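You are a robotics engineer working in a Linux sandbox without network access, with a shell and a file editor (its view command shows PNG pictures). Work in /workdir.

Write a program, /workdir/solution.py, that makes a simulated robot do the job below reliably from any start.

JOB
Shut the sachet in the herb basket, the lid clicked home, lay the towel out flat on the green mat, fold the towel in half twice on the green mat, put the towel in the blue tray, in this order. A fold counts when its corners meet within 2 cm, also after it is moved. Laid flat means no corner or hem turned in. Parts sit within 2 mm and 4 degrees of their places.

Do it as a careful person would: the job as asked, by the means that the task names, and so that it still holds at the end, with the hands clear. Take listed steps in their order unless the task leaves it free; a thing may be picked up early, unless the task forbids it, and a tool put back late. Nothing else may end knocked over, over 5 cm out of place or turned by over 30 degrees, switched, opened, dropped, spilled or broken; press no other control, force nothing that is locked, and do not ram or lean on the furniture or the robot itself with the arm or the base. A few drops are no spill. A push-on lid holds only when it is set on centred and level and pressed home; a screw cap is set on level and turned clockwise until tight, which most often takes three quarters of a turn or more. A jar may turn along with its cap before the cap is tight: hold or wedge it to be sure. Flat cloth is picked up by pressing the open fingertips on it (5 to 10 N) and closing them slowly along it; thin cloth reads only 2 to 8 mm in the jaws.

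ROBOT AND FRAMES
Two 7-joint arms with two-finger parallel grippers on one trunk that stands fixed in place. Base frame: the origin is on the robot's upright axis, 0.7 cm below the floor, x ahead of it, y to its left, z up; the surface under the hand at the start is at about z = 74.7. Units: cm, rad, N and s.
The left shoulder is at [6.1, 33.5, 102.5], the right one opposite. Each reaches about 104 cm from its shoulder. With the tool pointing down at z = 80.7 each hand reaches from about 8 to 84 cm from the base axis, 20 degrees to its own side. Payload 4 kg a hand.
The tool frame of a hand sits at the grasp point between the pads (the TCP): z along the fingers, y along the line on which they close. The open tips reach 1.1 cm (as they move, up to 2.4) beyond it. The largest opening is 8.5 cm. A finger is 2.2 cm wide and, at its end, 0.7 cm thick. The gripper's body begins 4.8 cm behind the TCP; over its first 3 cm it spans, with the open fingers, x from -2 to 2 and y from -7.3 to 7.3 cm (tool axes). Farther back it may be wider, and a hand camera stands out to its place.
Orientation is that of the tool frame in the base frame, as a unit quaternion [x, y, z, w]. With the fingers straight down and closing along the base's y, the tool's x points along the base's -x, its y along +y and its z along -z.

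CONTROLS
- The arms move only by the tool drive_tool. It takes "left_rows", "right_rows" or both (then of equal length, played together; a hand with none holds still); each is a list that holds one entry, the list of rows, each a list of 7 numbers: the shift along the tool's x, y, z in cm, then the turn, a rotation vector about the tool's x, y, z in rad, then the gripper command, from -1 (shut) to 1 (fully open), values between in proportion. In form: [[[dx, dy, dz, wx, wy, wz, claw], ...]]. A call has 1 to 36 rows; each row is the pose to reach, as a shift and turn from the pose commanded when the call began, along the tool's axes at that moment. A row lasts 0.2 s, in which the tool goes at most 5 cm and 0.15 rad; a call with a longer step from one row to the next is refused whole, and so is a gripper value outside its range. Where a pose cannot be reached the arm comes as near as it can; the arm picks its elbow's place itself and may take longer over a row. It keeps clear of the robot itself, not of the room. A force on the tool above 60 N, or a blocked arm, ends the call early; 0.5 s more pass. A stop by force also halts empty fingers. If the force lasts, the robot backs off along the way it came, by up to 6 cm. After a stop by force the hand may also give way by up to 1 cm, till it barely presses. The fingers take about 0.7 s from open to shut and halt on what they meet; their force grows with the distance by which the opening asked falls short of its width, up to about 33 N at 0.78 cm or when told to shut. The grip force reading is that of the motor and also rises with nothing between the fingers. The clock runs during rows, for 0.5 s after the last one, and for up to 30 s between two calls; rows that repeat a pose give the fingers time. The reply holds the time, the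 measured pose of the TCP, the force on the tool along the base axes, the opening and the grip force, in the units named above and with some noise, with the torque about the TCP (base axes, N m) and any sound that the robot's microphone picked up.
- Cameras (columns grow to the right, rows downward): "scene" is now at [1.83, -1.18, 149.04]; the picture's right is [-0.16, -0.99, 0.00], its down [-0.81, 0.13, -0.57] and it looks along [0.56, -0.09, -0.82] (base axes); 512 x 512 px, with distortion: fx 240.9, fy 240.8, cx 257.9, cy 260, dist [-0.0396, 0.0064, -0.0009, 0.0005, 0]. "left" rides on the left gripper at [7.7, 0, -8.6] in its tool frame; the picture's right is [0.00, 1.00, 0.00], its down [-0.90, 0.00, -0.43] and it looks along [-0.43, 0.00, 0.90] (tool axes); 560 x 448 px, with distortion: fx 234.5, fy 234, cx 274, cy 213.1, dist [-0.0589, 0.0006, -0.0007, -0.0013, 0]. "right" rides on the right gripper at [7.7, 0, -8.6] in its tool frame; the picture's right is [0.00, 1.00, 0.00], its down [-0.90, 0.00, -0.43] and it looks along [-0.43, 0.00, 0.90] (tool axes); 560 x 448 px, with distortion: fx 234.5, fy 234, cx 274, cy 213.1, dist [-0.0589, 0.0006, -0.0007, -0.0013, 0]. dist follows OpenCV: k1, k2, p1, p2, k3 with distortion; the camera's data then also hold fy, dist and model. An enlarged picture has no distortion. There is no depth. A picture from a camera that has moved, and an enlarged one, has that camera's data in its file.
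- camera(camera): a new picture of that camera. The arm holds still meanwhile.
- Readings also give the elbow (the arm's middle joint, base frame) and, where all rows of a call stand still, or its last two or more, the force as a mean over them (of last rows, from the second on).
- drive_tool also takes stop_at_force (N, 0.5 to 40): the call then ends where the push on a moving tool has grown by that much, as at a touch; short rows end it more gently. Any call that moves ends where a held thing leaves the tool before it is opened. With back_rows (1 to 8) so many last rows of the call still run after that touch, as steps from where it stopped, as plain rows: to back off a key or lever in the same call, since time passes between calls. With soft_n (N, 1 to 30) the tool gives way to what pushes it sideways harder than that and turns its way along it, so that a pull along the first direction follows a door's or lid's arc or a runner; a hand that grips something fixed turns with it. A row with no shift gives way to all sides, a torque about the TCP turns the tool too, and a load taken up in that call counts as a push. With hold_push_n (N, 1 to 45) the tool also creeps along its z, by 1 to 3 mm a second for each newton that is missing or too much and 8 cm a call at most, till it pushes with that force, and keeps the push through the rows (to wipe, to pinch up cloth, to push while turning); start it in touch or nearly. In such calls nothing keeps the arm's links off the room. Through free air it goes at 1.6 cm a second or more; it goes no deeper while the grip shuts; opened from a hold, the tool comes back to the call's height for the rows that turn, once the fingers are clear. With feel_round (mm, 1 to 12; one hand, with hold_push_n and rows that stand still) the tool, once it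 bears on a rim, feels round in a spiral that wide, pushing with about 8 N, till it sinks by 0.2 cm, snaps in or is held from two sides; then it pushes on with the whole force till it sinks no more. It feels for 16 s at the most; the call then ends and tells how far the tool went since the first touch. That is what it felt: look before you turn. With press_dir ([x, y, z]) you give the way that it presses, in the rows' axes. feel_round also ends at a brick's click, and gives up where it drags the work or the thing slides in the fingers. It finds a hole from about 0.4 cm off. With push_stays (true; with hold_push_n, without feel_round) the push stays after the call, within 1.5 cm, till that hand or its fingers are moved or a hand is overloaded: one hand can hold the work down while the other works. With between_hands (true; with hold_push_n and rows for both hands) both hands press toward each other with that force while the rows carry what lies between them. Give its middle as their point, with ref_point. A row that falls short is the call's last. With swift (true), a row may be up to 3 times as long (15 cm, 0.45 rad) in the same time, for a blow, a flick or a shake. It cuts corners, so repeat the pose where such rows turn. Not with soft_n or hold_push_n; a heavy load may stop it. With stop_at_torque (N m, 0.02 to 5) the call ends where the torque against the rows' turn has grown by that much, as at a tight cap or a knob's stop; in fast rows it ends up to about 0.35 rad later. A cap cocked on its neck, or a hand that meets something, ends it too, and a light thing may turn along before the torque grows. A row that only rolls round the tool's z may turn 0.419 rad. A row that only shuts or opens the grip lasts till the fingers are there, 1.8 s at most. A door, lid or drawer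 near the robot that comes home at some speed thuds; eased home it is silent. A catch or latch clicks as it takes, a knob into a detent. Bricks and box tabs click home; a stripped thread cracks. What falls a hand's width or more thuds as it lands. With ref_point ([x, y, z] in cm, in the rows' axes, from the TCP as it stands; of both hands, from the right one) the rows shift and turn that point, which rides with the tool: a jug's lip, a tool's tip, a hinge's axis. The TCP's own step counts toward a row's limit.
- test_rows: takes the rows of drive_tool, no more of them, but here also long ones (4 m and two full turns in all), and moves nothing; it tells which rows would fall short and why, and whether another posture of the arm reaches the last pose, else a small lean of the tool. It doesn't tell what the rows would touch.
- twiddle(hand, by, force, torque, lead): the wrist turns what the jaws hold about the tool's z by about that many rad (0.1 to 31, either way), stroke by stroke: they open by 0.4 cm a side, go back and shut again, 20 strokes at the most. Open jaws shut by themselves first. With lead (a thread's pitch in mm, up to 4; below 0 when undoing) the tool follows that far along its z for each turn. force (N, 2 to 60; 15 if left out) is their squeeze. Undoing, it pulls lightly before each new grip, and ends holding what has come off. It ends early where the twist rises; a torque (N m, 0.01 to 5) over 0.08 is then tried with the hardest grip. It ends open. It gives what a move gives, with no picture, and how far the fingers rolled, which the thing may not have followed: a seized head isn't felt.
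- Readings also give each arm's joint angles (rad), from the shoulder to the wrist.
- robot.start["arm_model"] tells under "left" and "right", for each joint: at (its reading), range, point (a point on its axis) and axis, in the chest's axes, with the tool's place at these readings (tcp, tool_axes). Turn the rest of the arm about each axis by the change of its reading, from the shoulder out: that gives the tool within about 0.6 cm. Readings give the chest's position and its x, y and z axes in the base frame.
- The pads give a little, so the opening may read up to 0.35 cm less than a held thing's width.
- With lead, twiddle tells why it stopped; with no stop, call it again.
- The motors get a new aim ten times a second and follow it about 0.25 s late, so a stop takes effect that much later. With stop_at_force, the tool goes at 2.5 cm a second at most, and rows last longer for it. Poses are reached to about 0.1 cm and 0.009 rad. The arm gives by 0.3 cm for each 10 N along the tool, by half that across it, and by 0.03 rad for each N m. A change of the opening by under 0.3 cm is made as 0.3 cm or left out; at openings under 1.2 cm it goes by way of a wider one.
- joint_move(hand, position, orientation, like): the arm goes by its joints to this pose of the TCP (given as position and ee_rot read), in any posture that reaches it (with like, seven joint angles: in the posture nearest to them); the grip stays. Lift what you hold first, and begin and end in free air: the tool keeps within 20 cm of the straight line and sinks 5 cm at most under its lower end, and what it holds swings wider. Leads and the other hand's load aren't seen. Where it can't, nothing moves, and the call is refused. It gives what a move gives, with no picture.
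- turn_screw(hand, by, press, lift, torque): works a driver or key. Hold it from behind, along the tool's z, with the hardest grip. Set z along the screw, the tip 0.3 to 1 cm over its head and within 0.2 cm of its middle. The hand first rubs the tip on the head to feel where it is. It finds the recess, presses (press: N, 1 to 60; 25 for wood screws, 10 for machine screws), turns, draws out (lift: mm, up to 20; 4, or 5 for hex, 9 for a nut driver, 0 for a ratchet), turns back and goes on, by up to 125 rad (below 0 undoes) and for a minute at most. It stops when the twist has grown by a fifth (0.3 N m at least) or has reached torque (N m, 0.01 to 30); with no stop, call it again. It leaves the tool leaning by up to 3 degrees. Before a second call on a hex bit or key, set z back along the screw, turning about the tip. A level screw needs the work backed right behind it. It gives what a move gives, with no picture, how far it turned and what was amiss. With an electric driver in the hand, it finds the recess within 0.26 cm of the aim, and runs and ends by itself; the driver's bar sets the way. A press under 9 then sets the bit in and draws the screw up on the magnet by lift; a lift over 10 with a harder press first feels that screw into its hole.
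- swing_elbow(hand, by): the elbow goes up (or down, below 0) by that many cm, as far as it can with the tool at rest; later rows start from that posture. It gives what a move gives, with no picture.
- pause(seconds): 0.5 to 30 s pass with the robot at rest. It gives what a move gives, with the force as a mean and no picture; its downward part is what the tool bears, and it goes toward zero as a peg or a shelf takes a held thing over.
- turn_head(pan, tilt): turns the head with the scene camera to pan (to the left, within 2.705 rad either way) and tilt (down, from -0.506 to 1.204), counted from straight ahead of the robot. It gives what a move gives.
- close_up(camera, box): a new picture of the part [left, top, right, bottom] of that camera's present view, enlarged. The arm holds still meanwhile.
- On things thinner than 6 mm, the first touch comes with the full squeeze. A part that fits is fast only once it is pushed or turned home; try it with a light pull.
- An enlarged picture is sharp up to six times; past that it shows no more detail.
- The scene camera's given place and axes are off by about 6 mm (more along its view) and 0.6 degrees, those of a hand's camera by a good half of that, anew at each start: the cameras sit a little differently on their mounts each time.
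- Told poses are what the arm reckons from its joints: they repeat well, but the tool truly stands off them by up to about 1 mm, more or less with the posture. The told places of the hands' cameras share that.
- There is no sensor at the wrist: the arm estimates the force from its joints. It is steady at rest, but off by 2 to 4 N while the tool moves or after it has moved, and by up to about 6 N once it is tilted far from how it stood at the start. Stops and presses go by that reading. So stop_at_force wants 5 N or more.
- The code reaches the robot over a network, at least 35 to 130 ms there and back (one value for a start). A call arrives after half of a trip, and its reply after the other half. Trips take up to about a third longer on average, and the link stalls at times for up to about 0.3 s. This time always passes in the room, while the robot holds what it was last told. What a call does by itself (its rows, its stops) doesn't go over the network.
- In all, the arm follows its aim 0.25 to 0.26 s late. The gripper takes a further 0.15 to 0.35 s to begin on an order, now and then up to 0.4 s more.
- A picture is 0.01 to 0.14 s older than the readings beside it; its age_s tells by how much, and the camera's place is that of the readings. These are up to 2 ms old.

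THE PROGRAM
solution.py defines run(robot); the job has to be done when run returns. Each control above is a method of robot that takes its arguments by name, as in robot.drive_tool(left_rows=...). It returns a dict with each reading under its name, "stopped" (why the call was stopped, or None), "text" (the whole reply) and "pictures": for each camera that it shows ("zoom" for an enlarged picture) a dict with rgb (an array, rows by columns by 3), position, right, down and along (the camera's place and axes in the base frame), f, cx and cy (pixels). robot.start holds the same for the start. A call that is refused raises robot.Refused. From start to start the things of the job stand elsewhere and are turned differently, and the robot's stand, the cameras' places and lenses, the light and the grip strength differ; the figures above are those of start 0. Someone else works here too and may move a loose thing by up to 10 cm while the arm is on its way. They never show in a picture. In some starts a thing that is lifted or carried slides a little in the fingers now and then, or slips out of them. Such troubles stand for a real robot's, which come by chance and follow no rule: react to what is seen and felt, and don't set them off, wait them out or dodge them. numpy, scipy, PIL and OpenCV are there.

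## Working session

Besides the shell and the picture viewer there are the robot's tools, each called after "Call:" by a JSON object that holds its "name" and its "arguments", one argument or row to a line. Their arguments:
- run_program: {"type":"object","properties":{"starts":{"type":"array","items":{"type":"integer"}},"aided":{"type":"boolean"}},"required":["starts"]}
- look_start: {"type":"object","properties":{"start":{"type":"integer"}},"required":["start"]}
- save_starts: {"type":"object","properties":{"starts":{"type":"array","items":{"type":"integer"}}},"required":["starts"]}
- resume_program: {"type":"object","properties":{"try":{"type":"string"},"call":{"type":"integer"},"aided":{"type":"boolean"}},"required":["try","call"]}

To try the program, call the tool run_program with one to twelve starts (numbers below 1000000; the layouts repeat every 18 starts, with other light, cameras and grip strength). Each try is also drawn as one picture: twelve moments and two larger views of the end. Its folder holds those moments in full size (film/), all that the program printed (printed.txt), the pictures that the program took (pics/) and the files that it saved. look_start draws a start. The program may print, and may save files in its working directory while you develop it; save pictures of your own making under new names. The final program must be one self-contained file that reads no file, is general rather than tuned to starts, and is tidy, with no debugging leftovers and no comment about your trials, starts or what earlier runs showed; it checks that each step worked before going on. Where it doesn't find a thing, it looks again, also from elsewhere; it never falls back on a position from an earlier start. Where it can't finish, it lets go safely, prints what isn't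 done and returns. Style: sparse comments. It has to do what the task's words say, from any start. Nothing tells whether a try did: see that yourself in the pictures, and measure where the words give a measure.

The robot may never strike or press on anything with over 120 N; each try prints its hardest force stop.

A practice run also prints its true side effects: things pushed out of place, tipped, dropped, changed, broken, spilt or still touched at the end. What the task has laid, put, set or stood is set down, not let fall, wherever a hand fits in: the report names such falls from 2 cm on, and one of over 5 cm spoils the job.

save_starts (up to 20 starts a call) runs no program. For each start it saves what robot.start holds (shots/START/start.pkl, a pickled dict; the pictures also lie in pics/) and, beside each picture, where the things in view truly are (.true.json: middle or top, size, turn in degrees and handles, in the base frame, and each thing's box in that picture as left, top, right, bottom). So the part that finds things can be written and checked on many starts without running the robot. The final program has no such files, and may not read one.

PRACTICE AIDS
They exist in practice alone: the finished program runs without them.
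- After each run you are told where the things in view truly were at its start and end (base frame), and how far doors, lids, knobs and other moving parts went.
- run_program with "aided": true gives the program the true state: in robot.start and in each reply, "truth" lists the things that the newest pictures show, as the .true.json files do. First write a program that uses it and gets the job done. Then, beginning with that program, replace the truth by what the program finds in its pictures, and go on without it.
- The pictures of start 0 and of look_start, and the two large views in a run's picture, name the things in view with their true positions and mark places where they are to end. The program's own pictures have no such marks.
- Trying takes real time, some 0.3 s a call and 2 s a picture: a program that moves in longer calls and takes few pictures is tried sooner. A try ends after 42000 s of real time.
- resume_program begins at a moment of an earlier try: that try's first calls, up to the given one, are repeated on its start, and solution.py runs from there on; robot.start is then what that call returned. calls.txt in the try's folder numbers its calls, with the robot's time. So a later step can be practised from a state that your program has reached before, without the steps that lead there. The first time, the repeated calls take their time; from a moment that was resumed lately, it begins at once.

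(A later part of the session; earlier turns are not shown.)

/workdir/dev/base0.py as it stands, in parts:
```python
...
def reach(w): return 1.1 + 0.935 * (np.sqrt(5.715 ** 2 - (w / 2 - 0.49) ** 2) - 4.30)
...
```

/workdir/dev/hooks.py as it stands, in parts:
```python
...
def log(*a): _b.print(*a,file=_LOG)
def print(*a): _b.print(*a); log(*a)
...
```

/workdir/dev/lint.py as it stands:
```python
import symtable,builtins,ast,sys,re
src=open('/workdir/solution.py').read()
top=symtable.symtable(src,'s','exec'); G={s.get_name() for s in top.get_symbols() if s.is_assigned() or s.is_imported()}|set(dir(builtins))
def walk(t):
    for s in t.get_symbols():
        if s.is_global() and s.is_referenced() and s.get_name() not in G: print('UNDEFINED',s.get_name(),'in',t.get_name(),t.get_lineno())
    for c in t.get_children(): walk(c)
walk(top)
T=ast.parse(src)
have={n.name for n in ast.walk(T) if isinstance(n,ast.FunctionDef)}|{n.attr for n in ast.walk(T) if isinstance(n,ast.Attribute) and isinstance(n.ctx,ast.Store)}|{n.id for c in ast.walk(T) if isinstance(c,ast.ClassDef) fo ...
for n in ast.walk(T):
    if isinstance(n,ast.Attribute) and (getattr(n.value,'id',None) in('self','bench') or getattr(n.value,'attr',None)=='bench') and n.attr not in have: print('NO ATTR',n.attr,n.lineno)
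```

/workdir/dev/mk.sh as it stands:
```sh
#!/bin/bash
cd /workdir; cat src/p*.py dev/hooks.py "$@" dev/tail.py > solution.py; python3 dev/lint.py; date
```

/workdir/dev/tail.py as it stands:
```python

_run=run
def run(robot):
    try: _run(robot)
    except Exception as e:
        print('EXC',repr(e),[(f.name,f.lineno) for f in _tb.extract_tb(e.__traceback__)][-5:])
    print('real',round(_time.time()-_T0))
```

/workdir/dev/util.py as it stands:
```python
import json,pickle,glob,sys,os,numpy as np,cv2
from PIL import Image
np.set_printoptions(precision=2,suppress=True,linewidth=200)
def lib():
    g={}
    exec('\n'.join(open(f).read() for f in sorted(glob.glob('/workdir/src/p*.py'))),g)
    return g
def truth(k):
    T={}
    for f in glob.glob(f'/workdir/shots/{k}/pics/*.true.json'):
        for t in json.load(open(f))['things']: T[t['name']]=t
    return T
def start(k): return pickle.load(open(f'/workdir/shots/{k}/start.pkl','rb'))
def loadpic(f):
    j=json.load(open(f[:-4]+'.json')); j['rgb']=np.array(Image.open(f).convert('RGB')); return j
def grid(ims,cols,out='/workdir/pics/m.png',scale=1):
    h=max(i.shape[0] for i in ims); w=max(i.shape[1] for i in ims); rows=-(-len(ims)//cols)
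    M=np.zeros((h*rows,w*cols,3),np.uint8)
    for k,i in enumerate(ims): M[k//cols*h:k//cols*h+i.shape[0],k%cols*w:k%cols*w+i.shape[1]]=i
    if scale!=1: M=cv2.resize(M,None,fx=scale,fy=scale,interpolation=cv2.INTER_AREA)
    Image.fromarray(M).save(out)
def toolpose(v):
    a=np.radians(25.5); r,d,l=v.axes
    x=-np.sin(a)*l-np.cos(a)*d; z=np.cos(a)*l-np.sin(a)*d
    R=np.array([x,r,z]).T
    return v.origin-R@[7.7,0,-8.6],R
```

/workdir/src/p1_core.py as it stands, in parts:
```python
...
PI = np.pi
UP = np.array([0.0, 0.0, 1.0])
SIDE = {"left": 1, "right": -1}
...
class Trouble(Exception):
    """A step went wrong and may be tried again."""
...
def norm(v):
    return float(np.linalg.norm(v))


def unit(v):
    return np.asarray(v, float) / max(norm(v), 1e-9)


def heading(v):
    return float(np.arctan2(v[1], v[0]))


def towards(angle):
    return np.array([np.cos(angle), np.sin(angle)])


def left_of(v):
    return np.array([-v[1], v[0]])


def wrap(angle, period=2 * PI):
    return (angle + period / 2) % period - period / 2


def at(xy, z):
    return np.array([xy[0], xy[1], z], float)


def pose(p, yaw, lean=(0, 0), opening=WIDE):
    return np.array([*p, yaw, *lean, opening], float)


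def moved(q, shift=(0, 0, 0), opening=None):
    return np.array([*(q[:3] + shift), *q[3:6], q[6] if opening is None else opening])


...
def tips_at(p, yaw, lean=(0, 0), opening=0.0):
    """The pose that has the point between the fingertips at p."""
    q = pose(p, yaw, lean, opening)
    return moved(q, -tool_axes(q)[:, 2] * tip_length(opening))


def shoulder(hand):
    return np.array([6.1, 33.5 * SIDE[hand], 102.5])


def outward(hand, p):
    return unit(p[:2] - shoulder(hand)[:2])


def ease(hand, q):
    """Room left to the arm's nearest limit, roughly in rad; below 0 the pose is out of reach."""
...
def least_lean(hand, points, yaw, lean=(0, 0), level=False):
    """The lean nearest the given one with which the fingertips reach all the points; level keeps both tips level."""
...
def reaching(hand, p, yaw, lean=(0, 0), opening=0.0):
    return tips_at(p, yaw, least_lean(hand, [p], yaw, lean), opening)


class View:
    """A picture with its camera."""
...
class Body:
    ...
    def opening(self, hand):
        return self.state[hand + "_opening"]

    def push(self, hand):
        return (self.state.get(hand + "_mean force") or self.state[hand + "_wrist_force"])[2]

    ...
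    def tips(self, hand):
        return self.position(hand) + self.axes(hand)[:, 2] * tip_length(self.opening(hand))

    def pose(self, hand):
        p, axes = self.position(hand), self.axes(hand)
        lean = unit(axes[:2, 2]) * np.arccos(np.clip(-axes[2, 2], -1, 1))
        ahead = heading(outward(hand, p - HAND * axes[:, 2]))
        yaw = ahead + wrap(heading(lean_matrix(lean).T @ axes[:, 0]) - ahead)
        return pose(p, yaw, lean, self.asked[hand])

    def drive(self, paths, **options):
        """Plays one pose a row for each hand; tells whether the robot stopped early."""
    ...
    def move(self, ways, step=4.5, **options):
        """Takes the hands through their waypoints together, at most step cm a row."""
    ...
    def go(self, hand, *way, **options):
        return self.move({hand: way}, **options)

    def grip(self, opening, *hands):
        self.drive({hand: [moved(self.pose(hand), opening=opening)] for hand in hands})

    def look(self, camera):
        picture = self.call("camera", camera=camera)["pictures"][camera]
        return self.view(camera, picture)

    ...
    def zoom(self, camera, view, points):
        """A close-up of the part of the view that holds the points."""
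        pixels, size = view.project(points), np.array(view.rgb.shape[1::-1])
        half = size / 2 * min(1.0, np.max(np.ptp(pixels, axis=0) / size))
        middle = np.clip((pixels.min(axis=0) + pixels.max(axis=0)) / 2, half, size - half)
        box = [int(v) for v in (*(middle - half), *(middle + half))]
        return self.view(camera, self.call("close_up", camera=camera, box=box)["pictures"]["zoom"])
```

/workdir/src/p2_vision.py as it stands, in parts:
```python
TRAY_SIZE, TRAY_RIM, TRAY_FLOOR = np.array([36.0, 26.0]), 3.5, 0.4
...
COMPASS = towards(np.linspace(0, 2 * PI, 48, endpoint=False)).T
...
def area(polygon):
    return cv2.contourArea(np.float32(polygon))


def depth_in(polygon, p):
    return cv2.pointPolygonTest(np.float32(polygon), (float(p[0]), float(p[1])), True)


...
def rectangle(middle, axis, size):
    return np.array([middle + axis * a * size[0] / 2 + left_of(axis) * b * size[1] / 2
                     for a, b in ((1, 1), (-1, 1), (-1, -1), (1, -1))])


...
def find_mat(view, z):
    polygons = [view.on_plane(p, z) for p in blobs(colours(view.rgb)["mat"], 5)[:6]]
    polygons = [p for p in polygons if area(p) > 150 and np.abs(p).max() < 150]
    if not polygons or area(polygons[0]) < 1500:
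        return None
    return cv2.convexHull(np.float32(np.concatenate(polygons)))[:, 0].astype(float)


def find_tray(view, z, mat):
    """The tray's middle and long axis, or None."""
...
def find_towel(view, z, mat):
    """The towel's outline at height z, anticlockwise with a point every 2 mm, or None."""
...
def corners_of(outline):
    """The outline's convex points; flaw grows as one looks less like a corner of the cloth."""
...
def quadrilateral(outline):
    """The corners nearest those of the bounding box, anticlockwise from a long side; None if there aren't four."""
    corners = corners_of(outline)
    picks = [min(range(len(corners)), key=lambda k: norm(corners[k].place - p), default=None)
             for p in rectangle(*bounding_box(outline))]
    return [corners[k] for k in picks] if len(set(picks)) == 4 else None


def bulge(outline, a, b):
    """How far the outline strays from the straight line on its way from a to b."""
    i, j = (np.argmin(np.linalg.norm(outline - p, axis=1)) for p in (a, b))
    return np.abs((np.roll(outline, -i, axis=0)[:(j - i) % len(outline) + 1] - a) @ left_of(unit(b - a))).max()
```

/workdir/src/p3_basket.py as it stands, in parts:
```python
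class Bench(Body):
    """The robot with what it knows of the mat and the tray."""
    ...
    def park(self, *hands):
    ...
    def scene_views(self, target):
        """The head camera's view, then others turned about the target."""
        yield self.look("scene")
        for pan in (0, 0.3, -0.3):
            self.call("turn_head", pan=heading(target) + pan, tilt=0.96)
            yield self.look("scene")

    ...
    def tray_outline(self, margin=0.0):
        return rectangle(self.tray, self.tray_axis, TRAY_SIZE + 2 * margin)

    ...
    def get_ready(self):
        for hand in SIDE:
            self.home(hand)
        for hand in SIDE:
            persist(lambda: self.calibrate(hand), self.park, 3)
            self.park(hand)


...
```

View /workdir/pics/m.png

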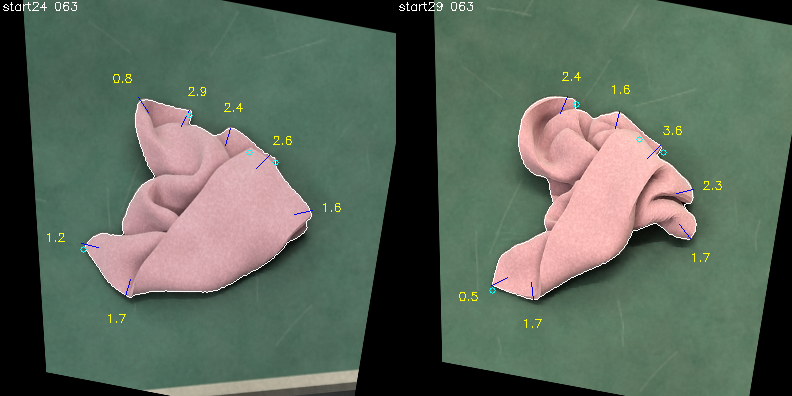

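```bash
cd /workdir && cat > src/p4_towel.py <<'E'


class TowelWork:
    """Spreads the towel, folds it twice and lays it in the tray, choosing each step by how it lies."""

    SIZE = np.array([39.7, 29.6])
    LAYER = 0.45
    PINCH = 3.5

    def __init__(self, bench):
        self.bench = bench
        self.site, self.out = self.choose_site()
        self.along = left_of(self.out)
        self.folds = 0
        self.history = []

    def choose_site(self):
        """Middle and outward axis of a place for the flat towel: on the mat, off the tray, within reach."""
        mat, tray = self.bench.mat, self.bench.tray_outline()

        def merit(x, y, turn):
            middle = np.array([x, y])
            far_left, near_left, near_right, far_right = box = rectangle(middle, towards(turn), self.SIZE[::-1])
            room = min(*(min(depth_in(mat, p), -depth_in(tray, p) - 2) for p in box),
                       *(-depth_in(box, p) - 2 for p in tray))
            spans = [norm(p - shoulder(hand)[:2]) for hand, points in
                     (("left", (far_left, near_left, near_right)), ("right", (far_right, middle))) for p in points]
            margins = np.array([(room - 5) / 2, (71 - max(spans)) / 3, (min(spans) - 30) / 3])
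            return -np.exp(-margins).sum() - turn ** 2

        x, y, turn = max(itertools.product(range(42, 66), range(-10, 40, 2), np.arange(-0.4, 0.41, 0.1)),
                         key=lambda option: merit(*option))
        return np.array([x, y], float), towards(turn)

    def spot(self, out, along, height):
        return at(self.site + self.out * out + self.along * along, self.bench.z + height)

    def survey(self):
        bench = self.bench
        bench.park()
        z = bench.z + self.LAYER
        for view in bench.scene_views(self.site):
            outline = find_towel(view, z, bench.mat)
            if outline is not None:
                around = [at(p + 5 * d, z) for p in outline[::10] for d in COMPASS[::12]]
                outline = find_towel(bench.zoom("scene", view, around), z, bench.mat)
            if outline is not None:
                return outline
        raise Trouble("the towel isn't to be seen")

    def corner_near(self, hand, place, within=3.0):
        """The corner as the hand's camera sees it."""
        outline = find_towel(self.bench.look(hand), self.bench.z + self.LAYER, self.bench.mat)
        corners = [] if outline is None else [c for c in corners_of(outline) if norm(c.place - place) < within]
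        if not corners:
            raise Trouble("the towel isn't where it was")
        return min(corners, key=lambda c: c.flaw + norm(c.place - place) / 2)

    def pinch_pose(self, hand, place, yaw, opening=PINCH):
        ground = self.bench.z + (TRAY_FLOOR if depth_in(self.bench.tray_outline(), place) > 0 else 0)
        lean = least_lean(hand, [at(place, ground), at(place, ground + 8)], yaw, level=True)
        return tips_at(at(place, ground + 0.05 + 1.1 * np.sin(norm(lean))), yaw, lean, opening)

    def corner_pose(self, hand, corner, way, yaw):
        """The pinch just inside a corner, of cloth that is to be pulled against the given way."""
        across = left_of(way)
        return self.pinch_pose(hand, corner.place + 1.9 * way + 1.84 * (corner.inward @ across) * across, yaw)

    def best_yaw(self, hand, corner, way, turn):
        """Ease and yaw of the pinch at a corner that leaves room for a later turn."""
        def room(yaw):
            q = self.corner_pose(hand, corner, way, yaw)
            after = 2.2 - abs(yaw + turn - heading(outward(hand, self.spot(0, 18 * SIDE[hand], 0))))
            return min(min(ease(hand, moved(q, UP * 8)), after, 0.05), 0.5 - norm(q[4:6])) - 0.01 * (towards(yaw) @ way)

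        return max((room(yaw), yaw) for yaw in heading(way) + PI * np.arange(-1, 2))

    def pinch(self, poses):
        bench = self.bench
        bench.move({hand: [moved(q, UP * 4)] for hand, q in poses.items()})
        if bench.move({hand: [q] for hand, q in poses.items()}, step=0.5, stop_at_force=12):
            for hand, q in poses.items():
                if len(poses) > 1 and bench.push(hand) < 4:
                    bench.go(hand, q, step=0.3, stop_at_force=10)
        bench.drive({hand: [moved(bench.pose(hand), opening=w) for w in (q[6] / 2 + 0.2, 0)]
                     for hand, q in poses.items()})
        self.check_hold(*poses)

    def check_hold(self, *hands):
        if min(self.bench.opening(hand) for hand in hands) < 0.12:
            raise Trouble("the towel isn't in the fingers")

    def take_corners(self, grips):
        """Looks at each hand's corner from above, then pinches it; grips are corner, way and yaw."""
        bench = self.bench
        hovers = {hand: moved(self.corner_pose(hand, *grip), UP * 8) for hand, grip in grips.items()}
        bench.move({hand: [reaching(hand, q[:3] + UP * 4, q[3], q[4:6], q[6]), q] for hand, q in hovers.items()})
        self.pinch({hand: self.corner_pose(hand, self.corner_near(hand, corner.place), way, yaw)
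                    for hand, (corner, way, yaw) in grips.items()})

    def carry(self, ways, yaws, step=3.0):
        self.bench.move({hand: [reaching(hand, p, yaws[hand]) for p in way] for hand, way in ways.items()}, step)
        self.check_hold(*ways)

    def release(self, hands, opening, away):
        bench = self.bench
        bench.grip(opening, *hands)
        bench.move({hand: [moved(bench.pose(hand), at(away, 2.5))] for hand in hands}, step=1.5)

    def drag_out(self, outline):
        """Hangs the towel from one corner and draws it out over the mat."""
        middle = outline.mean(axis=0)
        options = []
        for corner, hand in itertools.product(corners_of(outline), SIDE):
            for turn in wrap(heading(-self.along) - heading(corner.inward)) + 2 * PI * np.arange(-1, 2):
                room, yaw = self.best_yaw(hand, corner, corner.inward, turn)
                cost = corner.flaw - norm(corner.place - middle) / 8 + 2 * (hand == "right") + abs(turn) / 20
                options.append((cost - 20 * min(room, 0), hand, corner, yaw, turn))
        _, hand, corner, yaw, turn = min(options, key=lambda option: option[0])
        self.take_corners({hand: (corner, corner.inward, yaw)})
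        first, last = (-16, 25) if hand == "left" else (-12, 6)
        self.carry({hand: [at((corner.place + middle) / 2, self.bench.z + 25)]}, {hand: yaw})
        way = [self.spot(3, first + (last - first) * u, h) for u, h in ((0, 48), (0.05, 42), (0.46, 22), (1, 2))]
        self.carry({hand: way}, {hand: yaw + turn})
        self.release([hand], 5, self.along * 2)

    def pairs(self, outline):
        """Pairs of corners that span a long edge or a diagonal, with their cost and the cloth's length between them."""
        corners = [c for c in corners_of(outline) if c.angle < 2.0 and c.flaw < 2.0]
        for a, b in itertools.permutations(corners, 2):
            gap, way = norm(b.place - a.place), unit(b.place - a.place)
            stray = bulge(outline, a.place, b.place)
            if -3.5 < gap - self.SIZE[0] < 1.5 and stray < 3.5:
                yield a.flaw + b.flaw + stray / 2 + abs(gap - self.SIZE[0]) / 2, a, b, self.SIZE[0]
            elif -5 < gap - norm(self.SIZE) < 2.5 and (outline.mean(axis=0) - a.place) @ left_of(way) > 0:
                yield a.flaw + b.flaw + 4, a, b, norm(self.SIZE)

    def lay_out(self, a, b, length):
        """Hangs the towel, which lies left of the line from a to b, from these corners and lays it down on the site."""
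        options = []
        for left, right in ((a, b), (b, a)):
            line = unit(left.place - right.place)
            turn = wrap(heading(self.along) - heading(line))
            holds = {"left": (left, -line), "right": (right, line)}
            yaws = {hand: self.best_yaw(hand, *holds[hand], turn) for hand in SIDE}
            if line[1] > -0.1 and min(room for room, _ in yaws.values()) > 0:
                options.append((turn, 1 if left is a else -1, {hand: (*holds[hand], yaws[hand][1]) for hand in SIDE}))
        if not options:
            return False
        turn, trailing, grips = min(options, key=lambda option: abs(option[0]))
        self.take_corners(grips)
        held = {hand: self.bench.tips(hand) for hand in SIDE}
        half = min(length - 3.4, norm(held["left"] - held["right"]) + 3) / 2
        self.carry({hand: [p + UP * 22] for hand, p in held.items()}, {hand: grips[hand][2] for hand in SIDE})
        profile = ((18, 31), (11, 24.5), (-5, 10.5), (-16, 0.9))
        self.carry({hand: [self.spot(trailing * out, half * SIDE[hand], h) for out, h in profile] for hand in SIDE},
                   {hand: grips[hand][2] + turn for hand in SIDE})
        self.release(SIDE, 4.5, -trailing * self.out)
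        return True

    def spread(self, outline):
        for _, a, b, length in sorted(self.pairs(outline), key=lambda pair: pair[0]):
            if self.lay_out(a, b, length):
                return
        self.drag_out(outline)

    def is_flat(self, outline):
        quad = quadrilateral(outline)
        if quad is None:
            return False
        sides = [(a.place, b.place) for a, b in zip(quad, quad[1:] + quad[:1])]
        return (all(abs(norm(b - a) - size) < 1.2 and bulge(outline, a, b) < 1.5
                    for (a, b), size in zip(sides, np.tile(self.SIZE, 2)))
                and all(c.flaw < 1.2 and depth_in(self.bench.mat, c.place) > 1 for c in quad))
E
cat > dev/t1.py <<'E'
def tr(b):
    t=b.truth['towel']; return np.array(t['own_corners']),t['lies_open'],round(t['top_z']-b.z,1)
def wrapm(cls,name):
    f=getattr(cls,name)
    def g(s,*a,**k):
        if name=='take_corners':
            C=tr(s.bench)[0][:,:2]; o=[]
            for h,(c,w,y) in a[0].items():
                d=np.linalg.norm(C-c.place,axis=1); o.append(f'{h[0]}:c{d.argmin()}+{d.min():.1f}')
            log('>> take',*o)
        return f(s,*a,**k)
    setattr(cls,name,g)
wrapm(TowelWork,'take_corners')
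def describe(w,o):
    q=quadrilateral(o); C,op,top=tr(w.bench)
    s=q and [(a.place,b.place) for a,b in zip(q,q[1:]+q[:1])]
    log('>> open',op,'top',top,'area',round(area(o)/1175,2),*(('sides',np.array([norm(a-b) for a,b in s]),'bulge',np.array([bulge(o,a,b) for a,b in s]),'flaw',np.array([c.flaw for c in q]),'true',np.linalg.norm(C-np.roll(C,1,0),axis=1)) if q and op>0.85 else ()))
def run(robot):
    b=Bench(robot); b.get_ready()
    log('z',round(b.z,2),b.mount_error['left'],b.mount_error['right'])
    w=TowelWork(b); log('>> site',w.site,round(heading(w.out),1))
    for k in range(7):
        o=w.survey(); describe(w,o)
        if w.is_flat(o): print('flat after',k); break
        if k==6: break
        try: w.spread(o)
        except Trouble as e:
            log('>>',e)
            b.grip(5,*SIDE)
E
dev/mk.sh dev/t1.py; cat > dev/site.py <<'E'
import sys; sys.path.insert(0,'/workdir/dev')
from util import *
import time
g=lib(); globals().update({k:v for k,v in g.items() if k[0]!='_'})
for k in range(18):
    T=truth(k)
    if k==0: print(T['green mat'],T['blue tray'])
    class R: start=start(k)
    b=Bench(R)
    def rc(t):
        c=np.array((t.get('centre') or t.get('top') or t.get('middle'))[:2]); return c
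    try:
        v=View(R.start['pictures']['scene']); b.mat=find_mat(v,74)
        b.tray,b.tray_axis=find_tray(v,74,b.mat)
    except Exception as e: print(k,'no tray'); continue
    t=time.time(); w=TowelWork(b)
    box=rectangle(w.site,w.out,w.SIZE[::-1])
    print(k,w.site,round(heading(w.out),1),'mat',round(min(depth_in(b.mat,p) for p in box),1),'tray',round(min(*(-depth_in(b.tray_outline(),p) for p in box),*(-depth_in(box,p) for p in b.tray_outline())),1),'reach',round(norm(box[3]-shoulder('right')[:2])),round(norm(w.site-shoulder('right')[:2])),round(norm(box[0]-shoulder('left')[:2])),round(time.time()-t,1))
E
mv dev/site.py dev/sites.py; python3 dev/sites.py
```

```text
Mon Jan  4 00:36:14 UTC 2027
{'name': 'green mat', 'top': [67.2, -9.9, 74.7], 'size': [102.0, 78.0], 'yaw': -93.0} {'name': 'blue tray', 'centre': [48.0, -36.0, 76.5], 'size': [26.0, 36.0, 3.5], 'yaw': -93.0, 'tilt': 0, 'foot_top_z': [74.7, 78.2], 'box': [-73, 32, 109, 276]}
0 [55. 10.] -0.1 mat 10.1 tray 12.7 reach 66 65 66 0.4
1 [51. 20.] -0.1 mat 7.2 tray 7.9 reach 66 70 62 0.4
2 [54.  8.] -0.1 mat 10.2 tray 14.0 reach 64 63 65 0.4
3 [57. 12.] -0.1 mat 7.5 tray 8.9 reach 68 68 68 0.4
4 [58. 12.] -0.2 mat 5.7 tray 9.6 reach 67 69 71 0.4
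5 [54.  0.] -0.0 mat 7.8 tray 9.3 reach 64 58 64 0.4
6 [55. 14.] -0.1 mat 5.0 tray 6.8 reach 67 68 66 0.4
7 [56. 10.] -0.1 mat 10.8 tray 12.9 reach 66 66 67 0.4
8 [54.  2.] -0.0 mat 9.9 tray 11.2 reach 65 60 64 0.4
9 [55. 10.] -0.1 mat 11.3 tray 13.1 reach 66 65 66 0.4
10 [51. 24.] -0.0 mat 6.0 tray 8.3 reach 71 73 61 0.4
11 [53. 18.] -0.0 mat 6.7 tray 8.7 reach 69 70 62 0.4
12 [55. 10.] -0.1 mat 11.4 tray 10.5 reach 66 65 66 0.4
13 [55. 10.] -0.1 mat 7.4 tray 9.3 reach 66 65 66 0.4
14 [52. 16.] -0.2 mat 7.9 tray 10.0 reach 63 68 64 0.5
15 [55.  4.] -0.0 mat 7.9 tray 8.4 reach 66 62 64 0.4
16 [56. 10.] -0.1 mat 9.6 tray 15.1 reach 66 66 67 0.5
17 [55. 10.] -0.1 mat 11.2 tray 13.1 reach 66 65 66 0.4
```

Call:
{"name": "run_program", "arguments": {
  "starts": [0,1,2,3,4,5,6,7,8,9,10,11],
  "aided": true
}}

```text
start 0: the program ran to its end; ended at 160 s after 78 calls; force stops 0; side effects: none; picture: runs/034_start0/film.png
truly, at the start (base frame, cm): herb sachet middle [60.9, -36.9, 76.7], turned -93.0 degrees; basket lid middle [61.1, -29.1, 76.5], turned -93.0 degrees; towel middle [52.4, 12.3, 77.1], its own corners [[62.6, 17.8, 77.7], [58.8, 6.2, 75.0], [58.5, 8.2, 75.6], [40.7, 23.3, 75.0]], 26% lying open; green mat top [67.2, -9.9, 74.7], turned -93.0 degrees; return tray top [48.0, -36.0, 75.1], turned -93.0 degrees; blue tray middle [48.0, -36.0, 76.5], turned -93.0 degrees; herb basket middle [60.8, -44.3, 77.3], turned -93.0 degrees
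truly, at the end (base frame, cm): herb sachet middle [60.9, -36.9, 76.7], turned -93.0 degrees; basket lid middle [61.1, -29.1, 76.5], turned -93.0 degrees; towel middle [54.3, 0.8, 77.0], its own corners [[52.8, 0.4, 75.0], [56.4, 2.0, 75.0], [62.4, -2.5, 75.0], [59.8, -12.4, 75.3]], 24% lying open; green mat top [67.2, -9.9, 74.7], turned -93.0 degrees; return tray top [48.0, -36.0, 75.1], turned -93.0 degrees; blue tray middle [48.0, -36.0, 76.5], turned -93.0 degrees; herb basket middle [60.8, -44.3, 77.3], turned -93.0 degrees
#24 t=52.0 | L [42.7, 21.03, 83.98] F[-0.7, 0.5, 0.0] o=0.0 g=26.5 stopped in row 3 (left hand): the held thing left the tool
#43 t=91.7 | L [42.01, 21.18, 84.11] F[-0.2, 0.5, 1.6] o=0.04 g=0.0 stopped in row 3 (left hand): the held thing left the tool
#53 t=112.2 | L [41.97, 21.37, 84.01] F[0.4, 0.2, -0.2] o=0.08 g=0.1 stopped in row 3 (left hand): the held thing left the tool
#63 t=133.3 | L [41.71, 21.62, 84.06] F[-0.7, 0.4, -0.3] o=0.04 g=0.1 stopped in row 3 (left hand): the held thing left the tool
#74 t=154.5 | L [54.51, -2.9, 122.12] F[-1.0, 1.5, -0.1] o=0.0 g=26.3 stopped in row 12 (left hand): the held thing left the tool
real 369

start 1: the program ran to its end; ended at 220 s after 96 calls; force stops 0; side effects: none; picture: runs/034_start1/film.png
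truly, at the start (base frame, cm): herb sachet middle [33.9, -28.2, 76.1], turned 101.0 degrees; basket lid middle [35.7, -35.8, 75.9], turned 101.0 degrees; towel middle [43.0, 25.1, 76.2], its own corners [[53.8, 22.5, 74.6], [47.9, 16.4, 74.4], [45.1, 18.1, 76.0], [43.7, 36.5, 74.4]], 27% lying open; green mat top [61.9, -2.5, 74.1], turned -92.0 degrees; return tray top [46.7, -25.9, 74.5], turned 101.0 degrees; blue tray middle [46.7, -25.9, 75.9], turned 101.0 degrees; herb basket middle [32.3, -21.0, 76.7], turned 101.0 degrees
truly, at the end (base frame, cm): herb sachet middle [33.9, -28.2, 76.1], turned 101.0 degrees; basket lid middle [35.7, -35.8, 75.9], turned 101.0 degrees; towel middle [42.0, 21.4, 74.8], its own corners [[36.1, 46.7, 74.9], [57.2, 26.8, 74.4], [31.4, -2.3, 75.1], [56.3, 13.0, 74.8]], 58% lying open; green mat top [61.9, -2.5, 74.1], turned -92.0 degrees; return tray top [46.7, -25.9, 74.5], turned 101.0 degrees; knurled nut middle [54.8, -75.8, 83.2], turned -92.0 degrees; herb basket middle [32.3, -21.0, 76.7], turned 101.0 degrees; blue tray middle [46.7, -25.9, 75.9], turned 101.0 degrees; pump head middle [54.6, -80.0, 80.9], turned -92.0 degrees
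real 679

start 2: the program ran to its end; ended at 217 s after 95 calls; force stops 0; side effects: none; picture: runs/034_start2/film.png
truly, at the start (base frame, cm): herb sachet middle [55.7, -39.2, 76.4], turned -91.0 degrees; basket lid middle [55.6, -31.4, 76.1], turned -91.0 degrees; towel middle [41.4, 19.8, 76.5], its own corners [[53.0, 18.3, 74.8], [46.6, 11.0, 74.7], [43.9, 13.1, 77.2], [40.5, 34.1, 74.6]], 27% lying open; green mat top [61.2, -12.0, 74.4], turned -91.0 degrees; return tray top [42.7, -38.7, 74.8], turned -91.0 degrees; blue tray middle [42.7, -38.7, 76.1], turned -91.0 degrees; herb basket middle [55.7, -46.6, 77.0], turned -91.0 degrees
truly, at the end (base frame, cm): herb sachet middle [55.7, -39.2, 76.4], turned -91.0 degrees; basket lid middle [55.6, -31.4, 76.1], turned -91.0 degrees; towel middle [44.1, 9.3, 75.0], its own corners [[39.5, 35.1, 75.1], [57.1, 14.0, 74.6], [34.5, -14.8, 75.1], [58.7, 1.0, 75.0]], 59% lying open; green mat top [61.2, -12.0, 74.4], turned -91.0 degrees; return tray top [42.7, -38.7, 74.8], turned -91.0 degrees; blue tray middle [42.7, -38.7, 76.1], turned -91.0 degrees; herb basket middle [55.7, -46.6, 77.0], turned -91.0 degrees
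real 744

start 3: the program ran to its end; ended at 139 s after 67 calls; force stops 0; side effects: none; picture: runs/034_start3/film.png
truly, at the start (base frame, cm): herb sachet middle [73.7, -30.9, 75.3], turned -76.0 degrees; basket lid middle [71.6, -23.4, 75.0], turned -76.0 degrees; towel middle [51.8, 21.3, 75.4], its own corners [[63.2, 22.2, 73.6], [58.4, 14.3, 73.6], [55.8, 15.3, 75.2], [49.5, 33.4, 73.5]], 27% lying open; green mat top [71.9, -3.2, 73.3], turned -76.0 degrees; return tray top [61.0, -33.8, 73.7], turned -76.0 degrees; blue tray middle [61.0, -33.8, 75.0], turned -76.0 degrees; herb basket middle [75.7, -38.0, 75.9], turned -76.0 degrees
truly, at the end (base frame, cm): herb sachet middle [73.7, -30.9, 75.3], turned -76.0 degrees; basket lid middle [71.6, -23.4, 75.0], turned -76.0 degrees; towel middle [59.8, 14.1, 74.3], its own corners [[59.8, -8.4, 73.7], [65.3, 14.1, 73.5], [62.3, 38.2, 76.2], [50.7, 12.0, 73.5]], 46% lying open; green mat top [71.9, -3.2, 73.3], turned -76.0 degrees; return tray top [61.0, -33.8, 73.7], turned -76.0 degrees; blue tray middle [61.0, -33.8, 75.0], turned -76.0 degrees
real 282

start 4: the program ran to its end; ended at 146 s after 69 calls; force stops 0; side effects: none; picture: runs/034_start4/film.png
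truly, at the start (base frame, cm): herb sachet middle [60.4, -33.5, 76.7], turned -103.0 degrees; basket lid middle [62.0, -25.9, 76.4], turned -103.0 degrees; towel middle [59.0, 21.9, 77.0], its own corners [[70.1, 23.7, 77.0], [65.2, 14.4, 75.0], [65.2, 15.7, 75.5], [53.0, 33.9, 75.0]], 25% lying open; green mat top [71.5, -8.1, 74.7], turned -103.0 degrees; return tray top [47.8, -30.3, 75.1], turned -103.0 degrees; blue tray middle [47.8, -30.3, 76.4], turned -103.0 degrees; herb basket middle [58.9, -40.8, 77.3], turned -103.0 degrees
truly, at the end (base frame, cm): herb sachet middle [60.4, -33.5, 76.7], turned -103.0 degrees; basket lid middle [62.0, -25.9, 76.4], turned -103.0 degrees; towel middle [61.5, 17.8, 76.0], its own corners [[59.9, 25.4, 75.0], [66.2, 30.3, 75.0], [57.6, 6.5, 75.0], [56.4, -4.9, 75.7]], 42% lying open; green mat top [71.5, -8.1, 74.7], turned -103.0 degrees; return tray top [47.8, -30.3, 75.1], turned -103.0 degrees; blue tray middle [47.8, -30.3, 76.4], turned -103.0 degrees; herb basket middle [58.9, -40.8, 77.3], turned -103.0 degrees; knurled nut middle [50.7, -78.8, 83.8], turned -103.0 degrees; pump head middle [49.7, -82.9, 81.5], turned -103.0 degrees
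#24 t=54.1 | L [53.79, 31.4, 83.89] F[-2.0, -0.2, 0.3] o=0.0 g=0.1 stopped in row 3 (left hand): the held thing left the tool
#35 t=78.4 | L [57.18, -3.19, 123.28] F[-1.7, 0.2, -1.1] o=0.0 g=18.6 stopped in row 15 (left hand): the held thing left the tool
real 341

start 5: the program ran to its end; ended at 208 s after 93 calls; force stops 0; side effects: none; picture: runs/034_start5/film.png
truly, at the start (base frame, cm): herb sachet middle [65.0, -36.1, 76.5], turned -7.0 degrees; basket lid middle [57.3, -35.3, 76.2], turned -7.0 degrees; towel middle [41.6, 4.1, 76.8], its own corners [[51.3, 8.1, 75.5], [48.9, -1.1, 74.8], [48.0, 0.7, 77.5], [35.2, 16.4, 75.1]], 24% lying open; green mat top [70.6, -17.7, 74.5], turned -76.0 degrees; return tray top [63.2, -48.9, 74.9], turned -7.0 degrees; blue tray middle [63.2, -48.9, 76.2], turned -7.0 degrees; herb basket middle [72.4, -36.8, 77.1], turned -7.0 degrees
truly, at the end (base frame, cm): herb sachet middle [65.0, -36.1, 76.5], turned -7.0 degrees; basket lid middle [57.3, -35.3, 76.2], turned -7.0 degrees; towel middle [58.4, 10.0, 75.7], its own corners [[54.7, -10.4, 75.4], [62.3, 11.5, 74.7], [53.0, 21.1, 75.6], [56.9, -0.5, 75.4]], 39% lying open; green mat top [70.6, -17.7, 74.5], turned -76.0 degrees; return tray top [63.2, -48.9, 74.9], turned -7.0 degrees; blue tray middle [63.2, -48.9, 76.2], turned -7.0 degrees
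real 671

start 6: the program ran to its end; ended at 96 s after 54 calls; force stops 0; side effects: none; picture: runs/034_start6/film.png
truly, at the start (base frame, cm): herb sachet middle [46.9, -44.9, 76.3], turned 144.0 degrees; basket lid middle [53.3, -49.3, 76.1], turned 144.0 degrees; towel middle [44.7, 14.6, 76.5], its own corners [[56.0, 16.6, 74.7], [50.7, 7.1, 74.6], [49.8, 9.5, 77.7], [41.0, 28.4, 74.6]], 27% lying open; green mat top [67.0, -8.7, 74.3], turned -84.0 degrees; return tray top [54.9, -34.6, 74.7], turned 144.0 degrees; herb basket middle [40.8, -40.6, 76.9], turned 144.0 degrees; blue tray middle [54.9, -34.6, 76.1], turned 144.0 degrees
truly, at the end (base frame, cm): herb sachet middle [46.9, -44.9, 76.3], turned 144.0 degrees; basket lid middle [53.3, -49.3, 76.1], turned 144.0 degrees; towel middle [44.7, 14.6, 76.5], its own corners [[56.0, 16.6, 74.7], [50.7, 7.1, 74.6], [49.8, 9.5, 77.7], [41.0, 28.4, 74.6]], 27% lying open; green mat top [67.0, -8.7, 74.3], turned -84.0 degrees; return tray top [54.9, -34.6, 74.7], turned 144.0 degrees; herb basket middle [40.8, -40.6, 76.9], turned 144.0 degrees; blue tray middle [54.9, -34.6, 76.1], turned 144.0 degrees
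real 96

start 7: the program ran to its end; ended at 213 s after 97 calls; force stops 0; side effects: none; picture: runs/034_start7/film.png
truly, at the start (base frame, cm): herb sachet middle [67.3, -38.3, 76.3], turned -97.0 degrees; basket lid middle [68.0, -30.5, 76.1], turned -97.0 degrees; towel middle [52.1, 21.5, 76.6], its own corners [[63.2, 23.1, 74.6], [58.0, 14.1, 74.6], [57.4, 16.6, 79.3], [47.1, 34.4, 74.6]], 26% lying open; green mat top [67.0, -8.7, 74.3], turned -85.0 degrees; return tray top [54.4, -36.5, 74.7], turned -97.0 degrees; blue tray middle [54.4, -36.5, 76.1], turned -97.0 degrees; herb basket middle [66.6, -45.6, 76.9], turned -97.0 degrees
truly, at the end (base frame, cm): herb sachet middle [67.3, -38.3, 76.3], turned -97.0 degrees; basket lid middle [68.0, -30.5, 76.1], turned -97.0 degrees; towel middle [58.5, 9.0, 74.7], its own corners [[75.2, 26.9, 75.1], [46.5, 29.7, 76.3], [42.3, -9.5, 74.6], [71.2, -12.1, 75.2]], 100% lying open; green mat top [67.0, -8.7, 74.3], turned -85.0 degrees; return tray top [54.4, -36.5, 74.7], turned -97.0 degrees; blue tray middle [54.4, -36.5, 76.1], turned -97.0 degrees; herb basket middle [66.6, -45.6, 76.9], turned -97.0 degrees
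real 698

start 8: the program ran to its end; ended at 207 s after 93 calls; force stops 0; side effects: none; picture: runs/034_start8/film.png
truly, at the start (base frame, cm): herb sachet middle [67.6, -42.3, 76.4], turned -80.0 degrees; basket lid middle [66.0, -34.7, 76.2], turned -80.0 degrees; towel middle [49.1, 15.5, 76.5], its own corners [[60.3, 15.7, 75.2], [55.6, 8.0, 74.7], [52.5, 8.4, 77.2], [45.9, 29.6, 74.7]], 27% lying open; green mat top [67.6, -14.5, 74.4], turned -80.0 degrees; return tray top [54.8, -44.3, 74.8], turned -80.0 degrees; blue tray middle [54.8, -44.3, 76.2], turned -80.0 degrees
truly, at the end (base frame, cm): herb sachet middle [67.6, -42.3, 76.4], turned -80.0 degrees; basket lid middle [66.0, -34.7, 76.2], turned -80.0 degrees; towel middle [44.3, 1.8, 75.1], its own corners [[36.3, 26.8, 75.3], [58.8, 8.9, 75.5], [37.0, -23.3, 75.4], [59.2, -5.0, 75.1]], 58% lying open; green mat top [67.6, -14.5, 74.4], turned -80.0 degrees; return tray top [54.8, -44.3, 74.8], turned -80.0 degrees; blue tray middle [54.8, -44.3, 76.2], turned -80.0 degrees
#37 t=91.6 | L [50.36, -7.12, 83.71] F[-0.8, 1.0, -0.3] o=0.12 g=0.1 stopped in row 3 (left hand): the held thing left the tool
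real 624

start 9: the program ran to its end; ended at 208 s after 92 calls; force stops 0; side effects: none; picture: runs/034_start9/film.png
truly, at the start (base frame, cm): herb sachet middle [56.3, -37.8, 76.4], turned -93.0 degrees; basket lid middle [56.5, -30.0, 76.2], turned -93.0 degrees; towel middle [41.2, 14.7, 76.7], its own corners [[52.4, 13.2, 74.7], [46.4, 6.3, 74.7], [44.7, 8.3, 76.9], [40.6, 27.6, 74.7]], 26% lying open; green mat top [62.9, -10.9, 74.4], turned -93.0 degrees; return tray top [43.3, -36.7, 74.8], turned -93.0 degrees; blue tray middle [43.3, -36.7, 76.2], turned -93.0 degrees; herb basket middle [56.0, -45.2, 77.0], turned -93.0 degrees
truly, at the end (base frame, cm): herb sachet middle [56.3, -37.8, 76.4], turned -93.0 degrees; basket lid middle [56.5, -30.0, 76.2], turned -93.0 degrees; towel middle [63.0, 9.7, 75.0], its own corners [[73.7, 33.6, 75.4], [49.2, 18.6, 75.6], [68.6, -15.6, 75.4], [47.5, 4.3, 74.9]], 58% lying open; green mat top [62.9, -10.9, 74.4], turned -93.0 degrees; return tray top [43.3, -36.7, 74.8], turned -93.0 degrees; blue tray middle [43.3, -36.7, 76.2], turned -93.0 degrees; herb basket middle [56.0, -45.2, 77.0], turned -93.0 degrees
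real 622

start 10: the program ran to its end; ended at 158 s after 74 calls; force stops 0; side effects: none; picture: runs/034_start10/film.png
truly, at the start (base frame, cm): herb sachet middle [68.1, -17.1, 76.5], turned -79.0 degrees; basket lid middle [66.4, -9.5, 76.3], turned -79.0 degrees; towel middle [49.7, 31.7, 76.7], its own corners [[61.1, 35.8, 74.8], [57.0, 25.4, 74.8], [54.9, 27.5, 76.5], [44.2, 45.5, 74.8]], 26% lying open; green mat top [67.7, 10.6, 74.5], turned -79.0 degrees; return tray top [55.3, -19.4, 74.9], turned -79.0 degrees; blue tray middle [55.3, -19.4, 76.3], turned -79.0 degrees; herb basket middle [69.8, -24.3, 77.1], turned -79.0 degrees
truly, at the end (base frame, cm): herb sachet middle [68.1, -17.1, 76.5], turned -79.0 degrees; basket lid middle [66.4, -9.5, 76.3], turned -79.0 degrees; towel middle [49.6, 31.8, 76.7], its own corners [[61.1, 35.8, 74.8], [57.0, 25.4, 74.8], [54.9, 27.5, 76.6], [42.4, 45.9, 74.8]], 27% lying open; green mat top [67.7, 10.6, 74.5], turned -79.0 degrees; return tray top [55.3, -19.4, 74.9], turned -79.0 degrees
#42 t=98.2 | L [44.3, 42.27, 83.81] F[1.6, 0.3, -1.5] o=0.0 g=21.8 stopped in row 3 (left hand): the held thing left the tool
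#52 t=116.5 | L [43.87, 42.57, 83.26] F[0.1, 0.7, -1.1] o=0.0 g=9.8 stopped in row 3 (left hand): the held thing left the tool
real 377

start 11: the program ran to its end; ended at 177 s after 88 calls; force stops 0; side effects: none; picture: runs/034_start11/film.png
truly, at the start (base frame, cm): herb sachet middle [51.7, -45.1, 76.5], turned -167.0 degrees; basket lid middle [59.3, -43.2, 76.2], turned -167.0 degrees; towel middle [46.3, 14.5, 76.8], its own corners [[56.4, 17.2, 76.7], [52.5, 8.0, 74.8], [53.3, 10.6, 75.7], [37.1, 27.1, 74.8]], 24% lying open; green mat top [61.7, -6.3, 74.5], turned -86.0 degrees; return tray top [49.1, -32.3, 74.9], turned -167.0 degrees; blue tray middle [49.1, -32.3, 76.2], turned -167.0 degrees; herb basket middle [44.5, -46.9, 77.1], turned -167.0 degrees
truly, at the end (base frame, cm): herb sachet middle [51.7, -45.1, 76.5], turned -167.0 degrees; basket lid middle [59.3, -43.2, 76.2], turned -167.0 degrees; towel middle [49.4, 17.3, 74.8], its own corners [[34.7, 36.9, 75.3], [63.0, 36.8, 75.8], [63.9, -2.7, 74.8], [34.4, -1.9, 74.8]], 98% lying open; green mat top [61.7, -6.3, 74.5], turned -86.0 degrees; return tray top [49.1, -32.3, 74.9], turned -167.0 degrees; herb basket middle [44.5, -46.9, 77.1], turned -167.0 degrees; blue tray middle [49.1, -32.3, 76.2], turned -167.0 degrees
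truly, parts that move: door lever turns from 0 (shut) to 40 (open) degrees: -0 at the start, -0 to -0 on the way, -0 at the end
#24 t=54.3 | L [38.59, 24.69, 83.03] F[-0.3, 0.7, 1.7] o=0.03 g=0.0 stopped in row 3 (left hand): the held thing left the tool
#34 t=74.2 | L [38.02, 24.63, 83.13] F[0.7, 0.0, 1.1] o=0.0 g=0.1 stopped in row 3 (left hand): the held thing left the tool
#45 t=96.7 | L [47.37, 13.55, 111.7] F[1.4, -0.2, -0.9] o=0.0 g=0.0 stopped in row 6 (left hand): the held thing left the tool
flat after 6
real 471
```

```bash
cd /workdir && for s in 0 1 2 3 4 5 6 7 8 9 10 11; do echo -n "$s: "; grep -E '^>>|left the tool' runs/034_start$s/log.txt | grep -v -E "site|move ended" | sed -E 's/>> open ([0-9.]+) top.*/[\1]/; s/>> take//; s/.*left the tool/SLIP/; s/>> the towel isn.t in the fingers/EMPTY/; s/>> the towel isn.t where it was/MOVED/' | tr '\n' ' '; echo; done; sed -n 19,27p runs/034_start0/log.txt | cut -c1-120; grep -A6 "take" runs/034_start3/log.txt | cut -c1-120| head -8; python3 dev/corn.py 7 60 3.6 $(for s in 1 2 5 7 9; do ls runs/034_start$s/pics/*zoom.png | tail -n +3; done)
```

```text
0: [0.26]  l:c3+1.1 SLIP [0.26]  l:c3+1.0 EMPTY [0.27]  l:c3+1.0 SLIP [0.27]  l:c3+1.0 SLIP [0.27]  l:c3+1.0 SLIP [0.28]  l:c3+1.1 SLIP [0.24] 
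1: [0.27]  l:c2+10.2 [0.39]  l:c0+0.9 [0.67]  l:c0+1.7 r:c2+0.7 [0.58]  l:c0+0.7 r:c2+0.7 [0.56]  l:c0+1.0 r:c2+0.5 [0.57]  l:c0+1.2 r:c2+0.5 [0.58] 
2: [0.27]  l:c2+10.3 [0.39]  l:c0+0.5 [0.53]  l:c0+0.6 [0.48]  l:c0+1.5 r:c2+0.4 [0.59]  l:c0+0.2 r:c2+0.6 [0.59]  l:c0+0.0 r:c2+0.7 [0.59] 
3: [0.27]  l:c2+10.3 [0.43]  l:c2+0.3 [0.46]  l:c2+2.3 r:c0+12.2 MOVED [0.46]  l:c2+2.4 r:c0+12.2 MOVED [0.46]  l:c2+2.4 r:c0+12.1 MOVED [0.46]  l:c2+2.4 r:c0+12.1 MOVED [0.46] 
4: [0.25]  l:c3+1.0 SLIP [0.25]  l:c3+0.9 SLIP [0.2]  l:c1+9.9 [0.42]  l:c1+9.6 r:c3+0.6 MOVED [0.42]  l:c1+9.6 r:c3+0.5 MOVED [0.42]  l:c1+9.8 r:c3+0.4 MOVED [0.42] 
5: [0.24]  l:c0+3.4 [0.28]  l:c2+1.1 [0.34]  l:c3+7.1 [0.44]  l:c2+9.4 [0.4]  l:c2+8.8 [0.38]  l:c2+5.6 [0.39] 
6: [0.27]  l:c0+6.2 MOVED [0.27]  l:c0+6.3 MOVED [0.27]  l:c0+6.3 MOVED [0.27]  l:c0+6.3 MOVED [0.27]  l:c0+6.3 MOVED [0.27]  l:c0+6.2 MOVED [0.27] 
7: [0.26]  l:c1+9.3 [0.42]  l:c0+1.3 [0.51]  l:c0+2.3 r:c2+2.5 [0.57]  l:c0+2.8 r:c3+1.5 [0.93]  l:c0+2.6 r:c3+1.6 [1.0]  l:c0+3.0 r:c3+1.6 [1.0] 
8: [0.27]  l:c2+9.8 [0.5]  l:c0+0.7 SLIP [0.5]  l:c0+0.7 [0.48]  l:c0+0.3 r:c2+1.2 [0.59]  l:c0+0.3 r:c2+0.6 [0.58]  l:c0+0.4 r:c2+0.9 [0.58] 
9: [0.26]  l:c2+9.8 [0.42]  l:c0+1.3 EMPTY [0.42]  l:c0+1.3 [0.47]  l:c0+1.3 r:c2+1.4 [0.58]  l:c0+1.3 r:c2+1.4 [0.58]  l:c0+1.4 r:c2+1.3 [0.58] 
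10: [0.26]  l:c3+0.6 EMPTY [0.27]  l:c3+0.8 EMPTY [0.27]  l:c3+0.8 SLIP [0.27]  l:c3+0.7 SLIP [0.27]  l:c3+0.7 EMPTY [0.27]  l:c3+0.8 EMPTY [0.27] 
11: [0.24]  l:c3+1.1 SLIP [0.24]  l:c3+1.1 SLIP [0.24]  l:c3+1.1 SLIP [0.33]  l:c0+1.1 [0.45]  l:c0+1.2 r:c2+0.9 [0.46]  l:c0+2.6 r:c3+1.1 [0.98] 
#17 camera scene ([[62.6, 17.8, 77.7], [58.8, 6.2, 75.0], [58.5, 8.2, 75.6], [40.7, 23.3, 75.0]], 0.26, 81.3)
#18 close_up scene ([[62.6, 17.8, 77.7], [58.8, 6.2, 75.0], [58.5, 8.2, 75.6], [40.7, 23.3, 75.0]], 0.26, 81.3)
>> open 0.26 top 6.6 area 0.26
>> take l:c3+1.1
#19 t=41.5 | L [40.7, 22.31, 84.96] F[2.3, -1.6, 0.8] o=3.5 g=0.1
#20 camera left ([[62.6, 17.8, 77.7], [58.8, 6.2, 75.0], [58.5, 8.2, 75.6], [40.7, 23.3, 75.0]], 0.26, 81.3)
#21 t=42.3 | L [41.54, 21.62, 80.95] F[0.0, 2.1, 2.1] o=3.5 g=0.1
#22 t=44.5 | L [41.63, 21.64, 77.33] F[-1.1, -2.0, 8.9] o=3.53 g=0.6
#23 t=51.0 | L [41.7, 21.63, 77.43] F[-0.81, -1.27, 11.08] o=0.23 g=3.5
>> take l:c2+10.3
#19 t=45.9 | L [49.38, 9.32, 83.6] F[-0.7, -0.9, 2.1] o=3.48 g=0.1
#20 camera left ([[63.2, 22.2, 73.6], [58.4, 14.3, 73.6], [55.8, 15.3, 75.2], [49.5, 33.4, 73.5]], 0.27, 79.7)
#21 t=46.8 | L [49.11, 9.45, 79.65] F[-0.2, 0.6, 1.9] o=3.48 g=0.0
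#22 t=49.1 | L [49.3, 9.43, 76.01] F[-1.5, 1.5, 9.5] o=3.51 g=1.2
#23 t=52.1 | L [49.39, 9.42, 76.11] F[-0.23, 0.5, 10.7] o=0.35 g=40.7
#24 t=54.4 | L [51.11, 14.63, 100.07] F[-0.1, -1.2, -0.2] o=0.32 g=40.3
--
```

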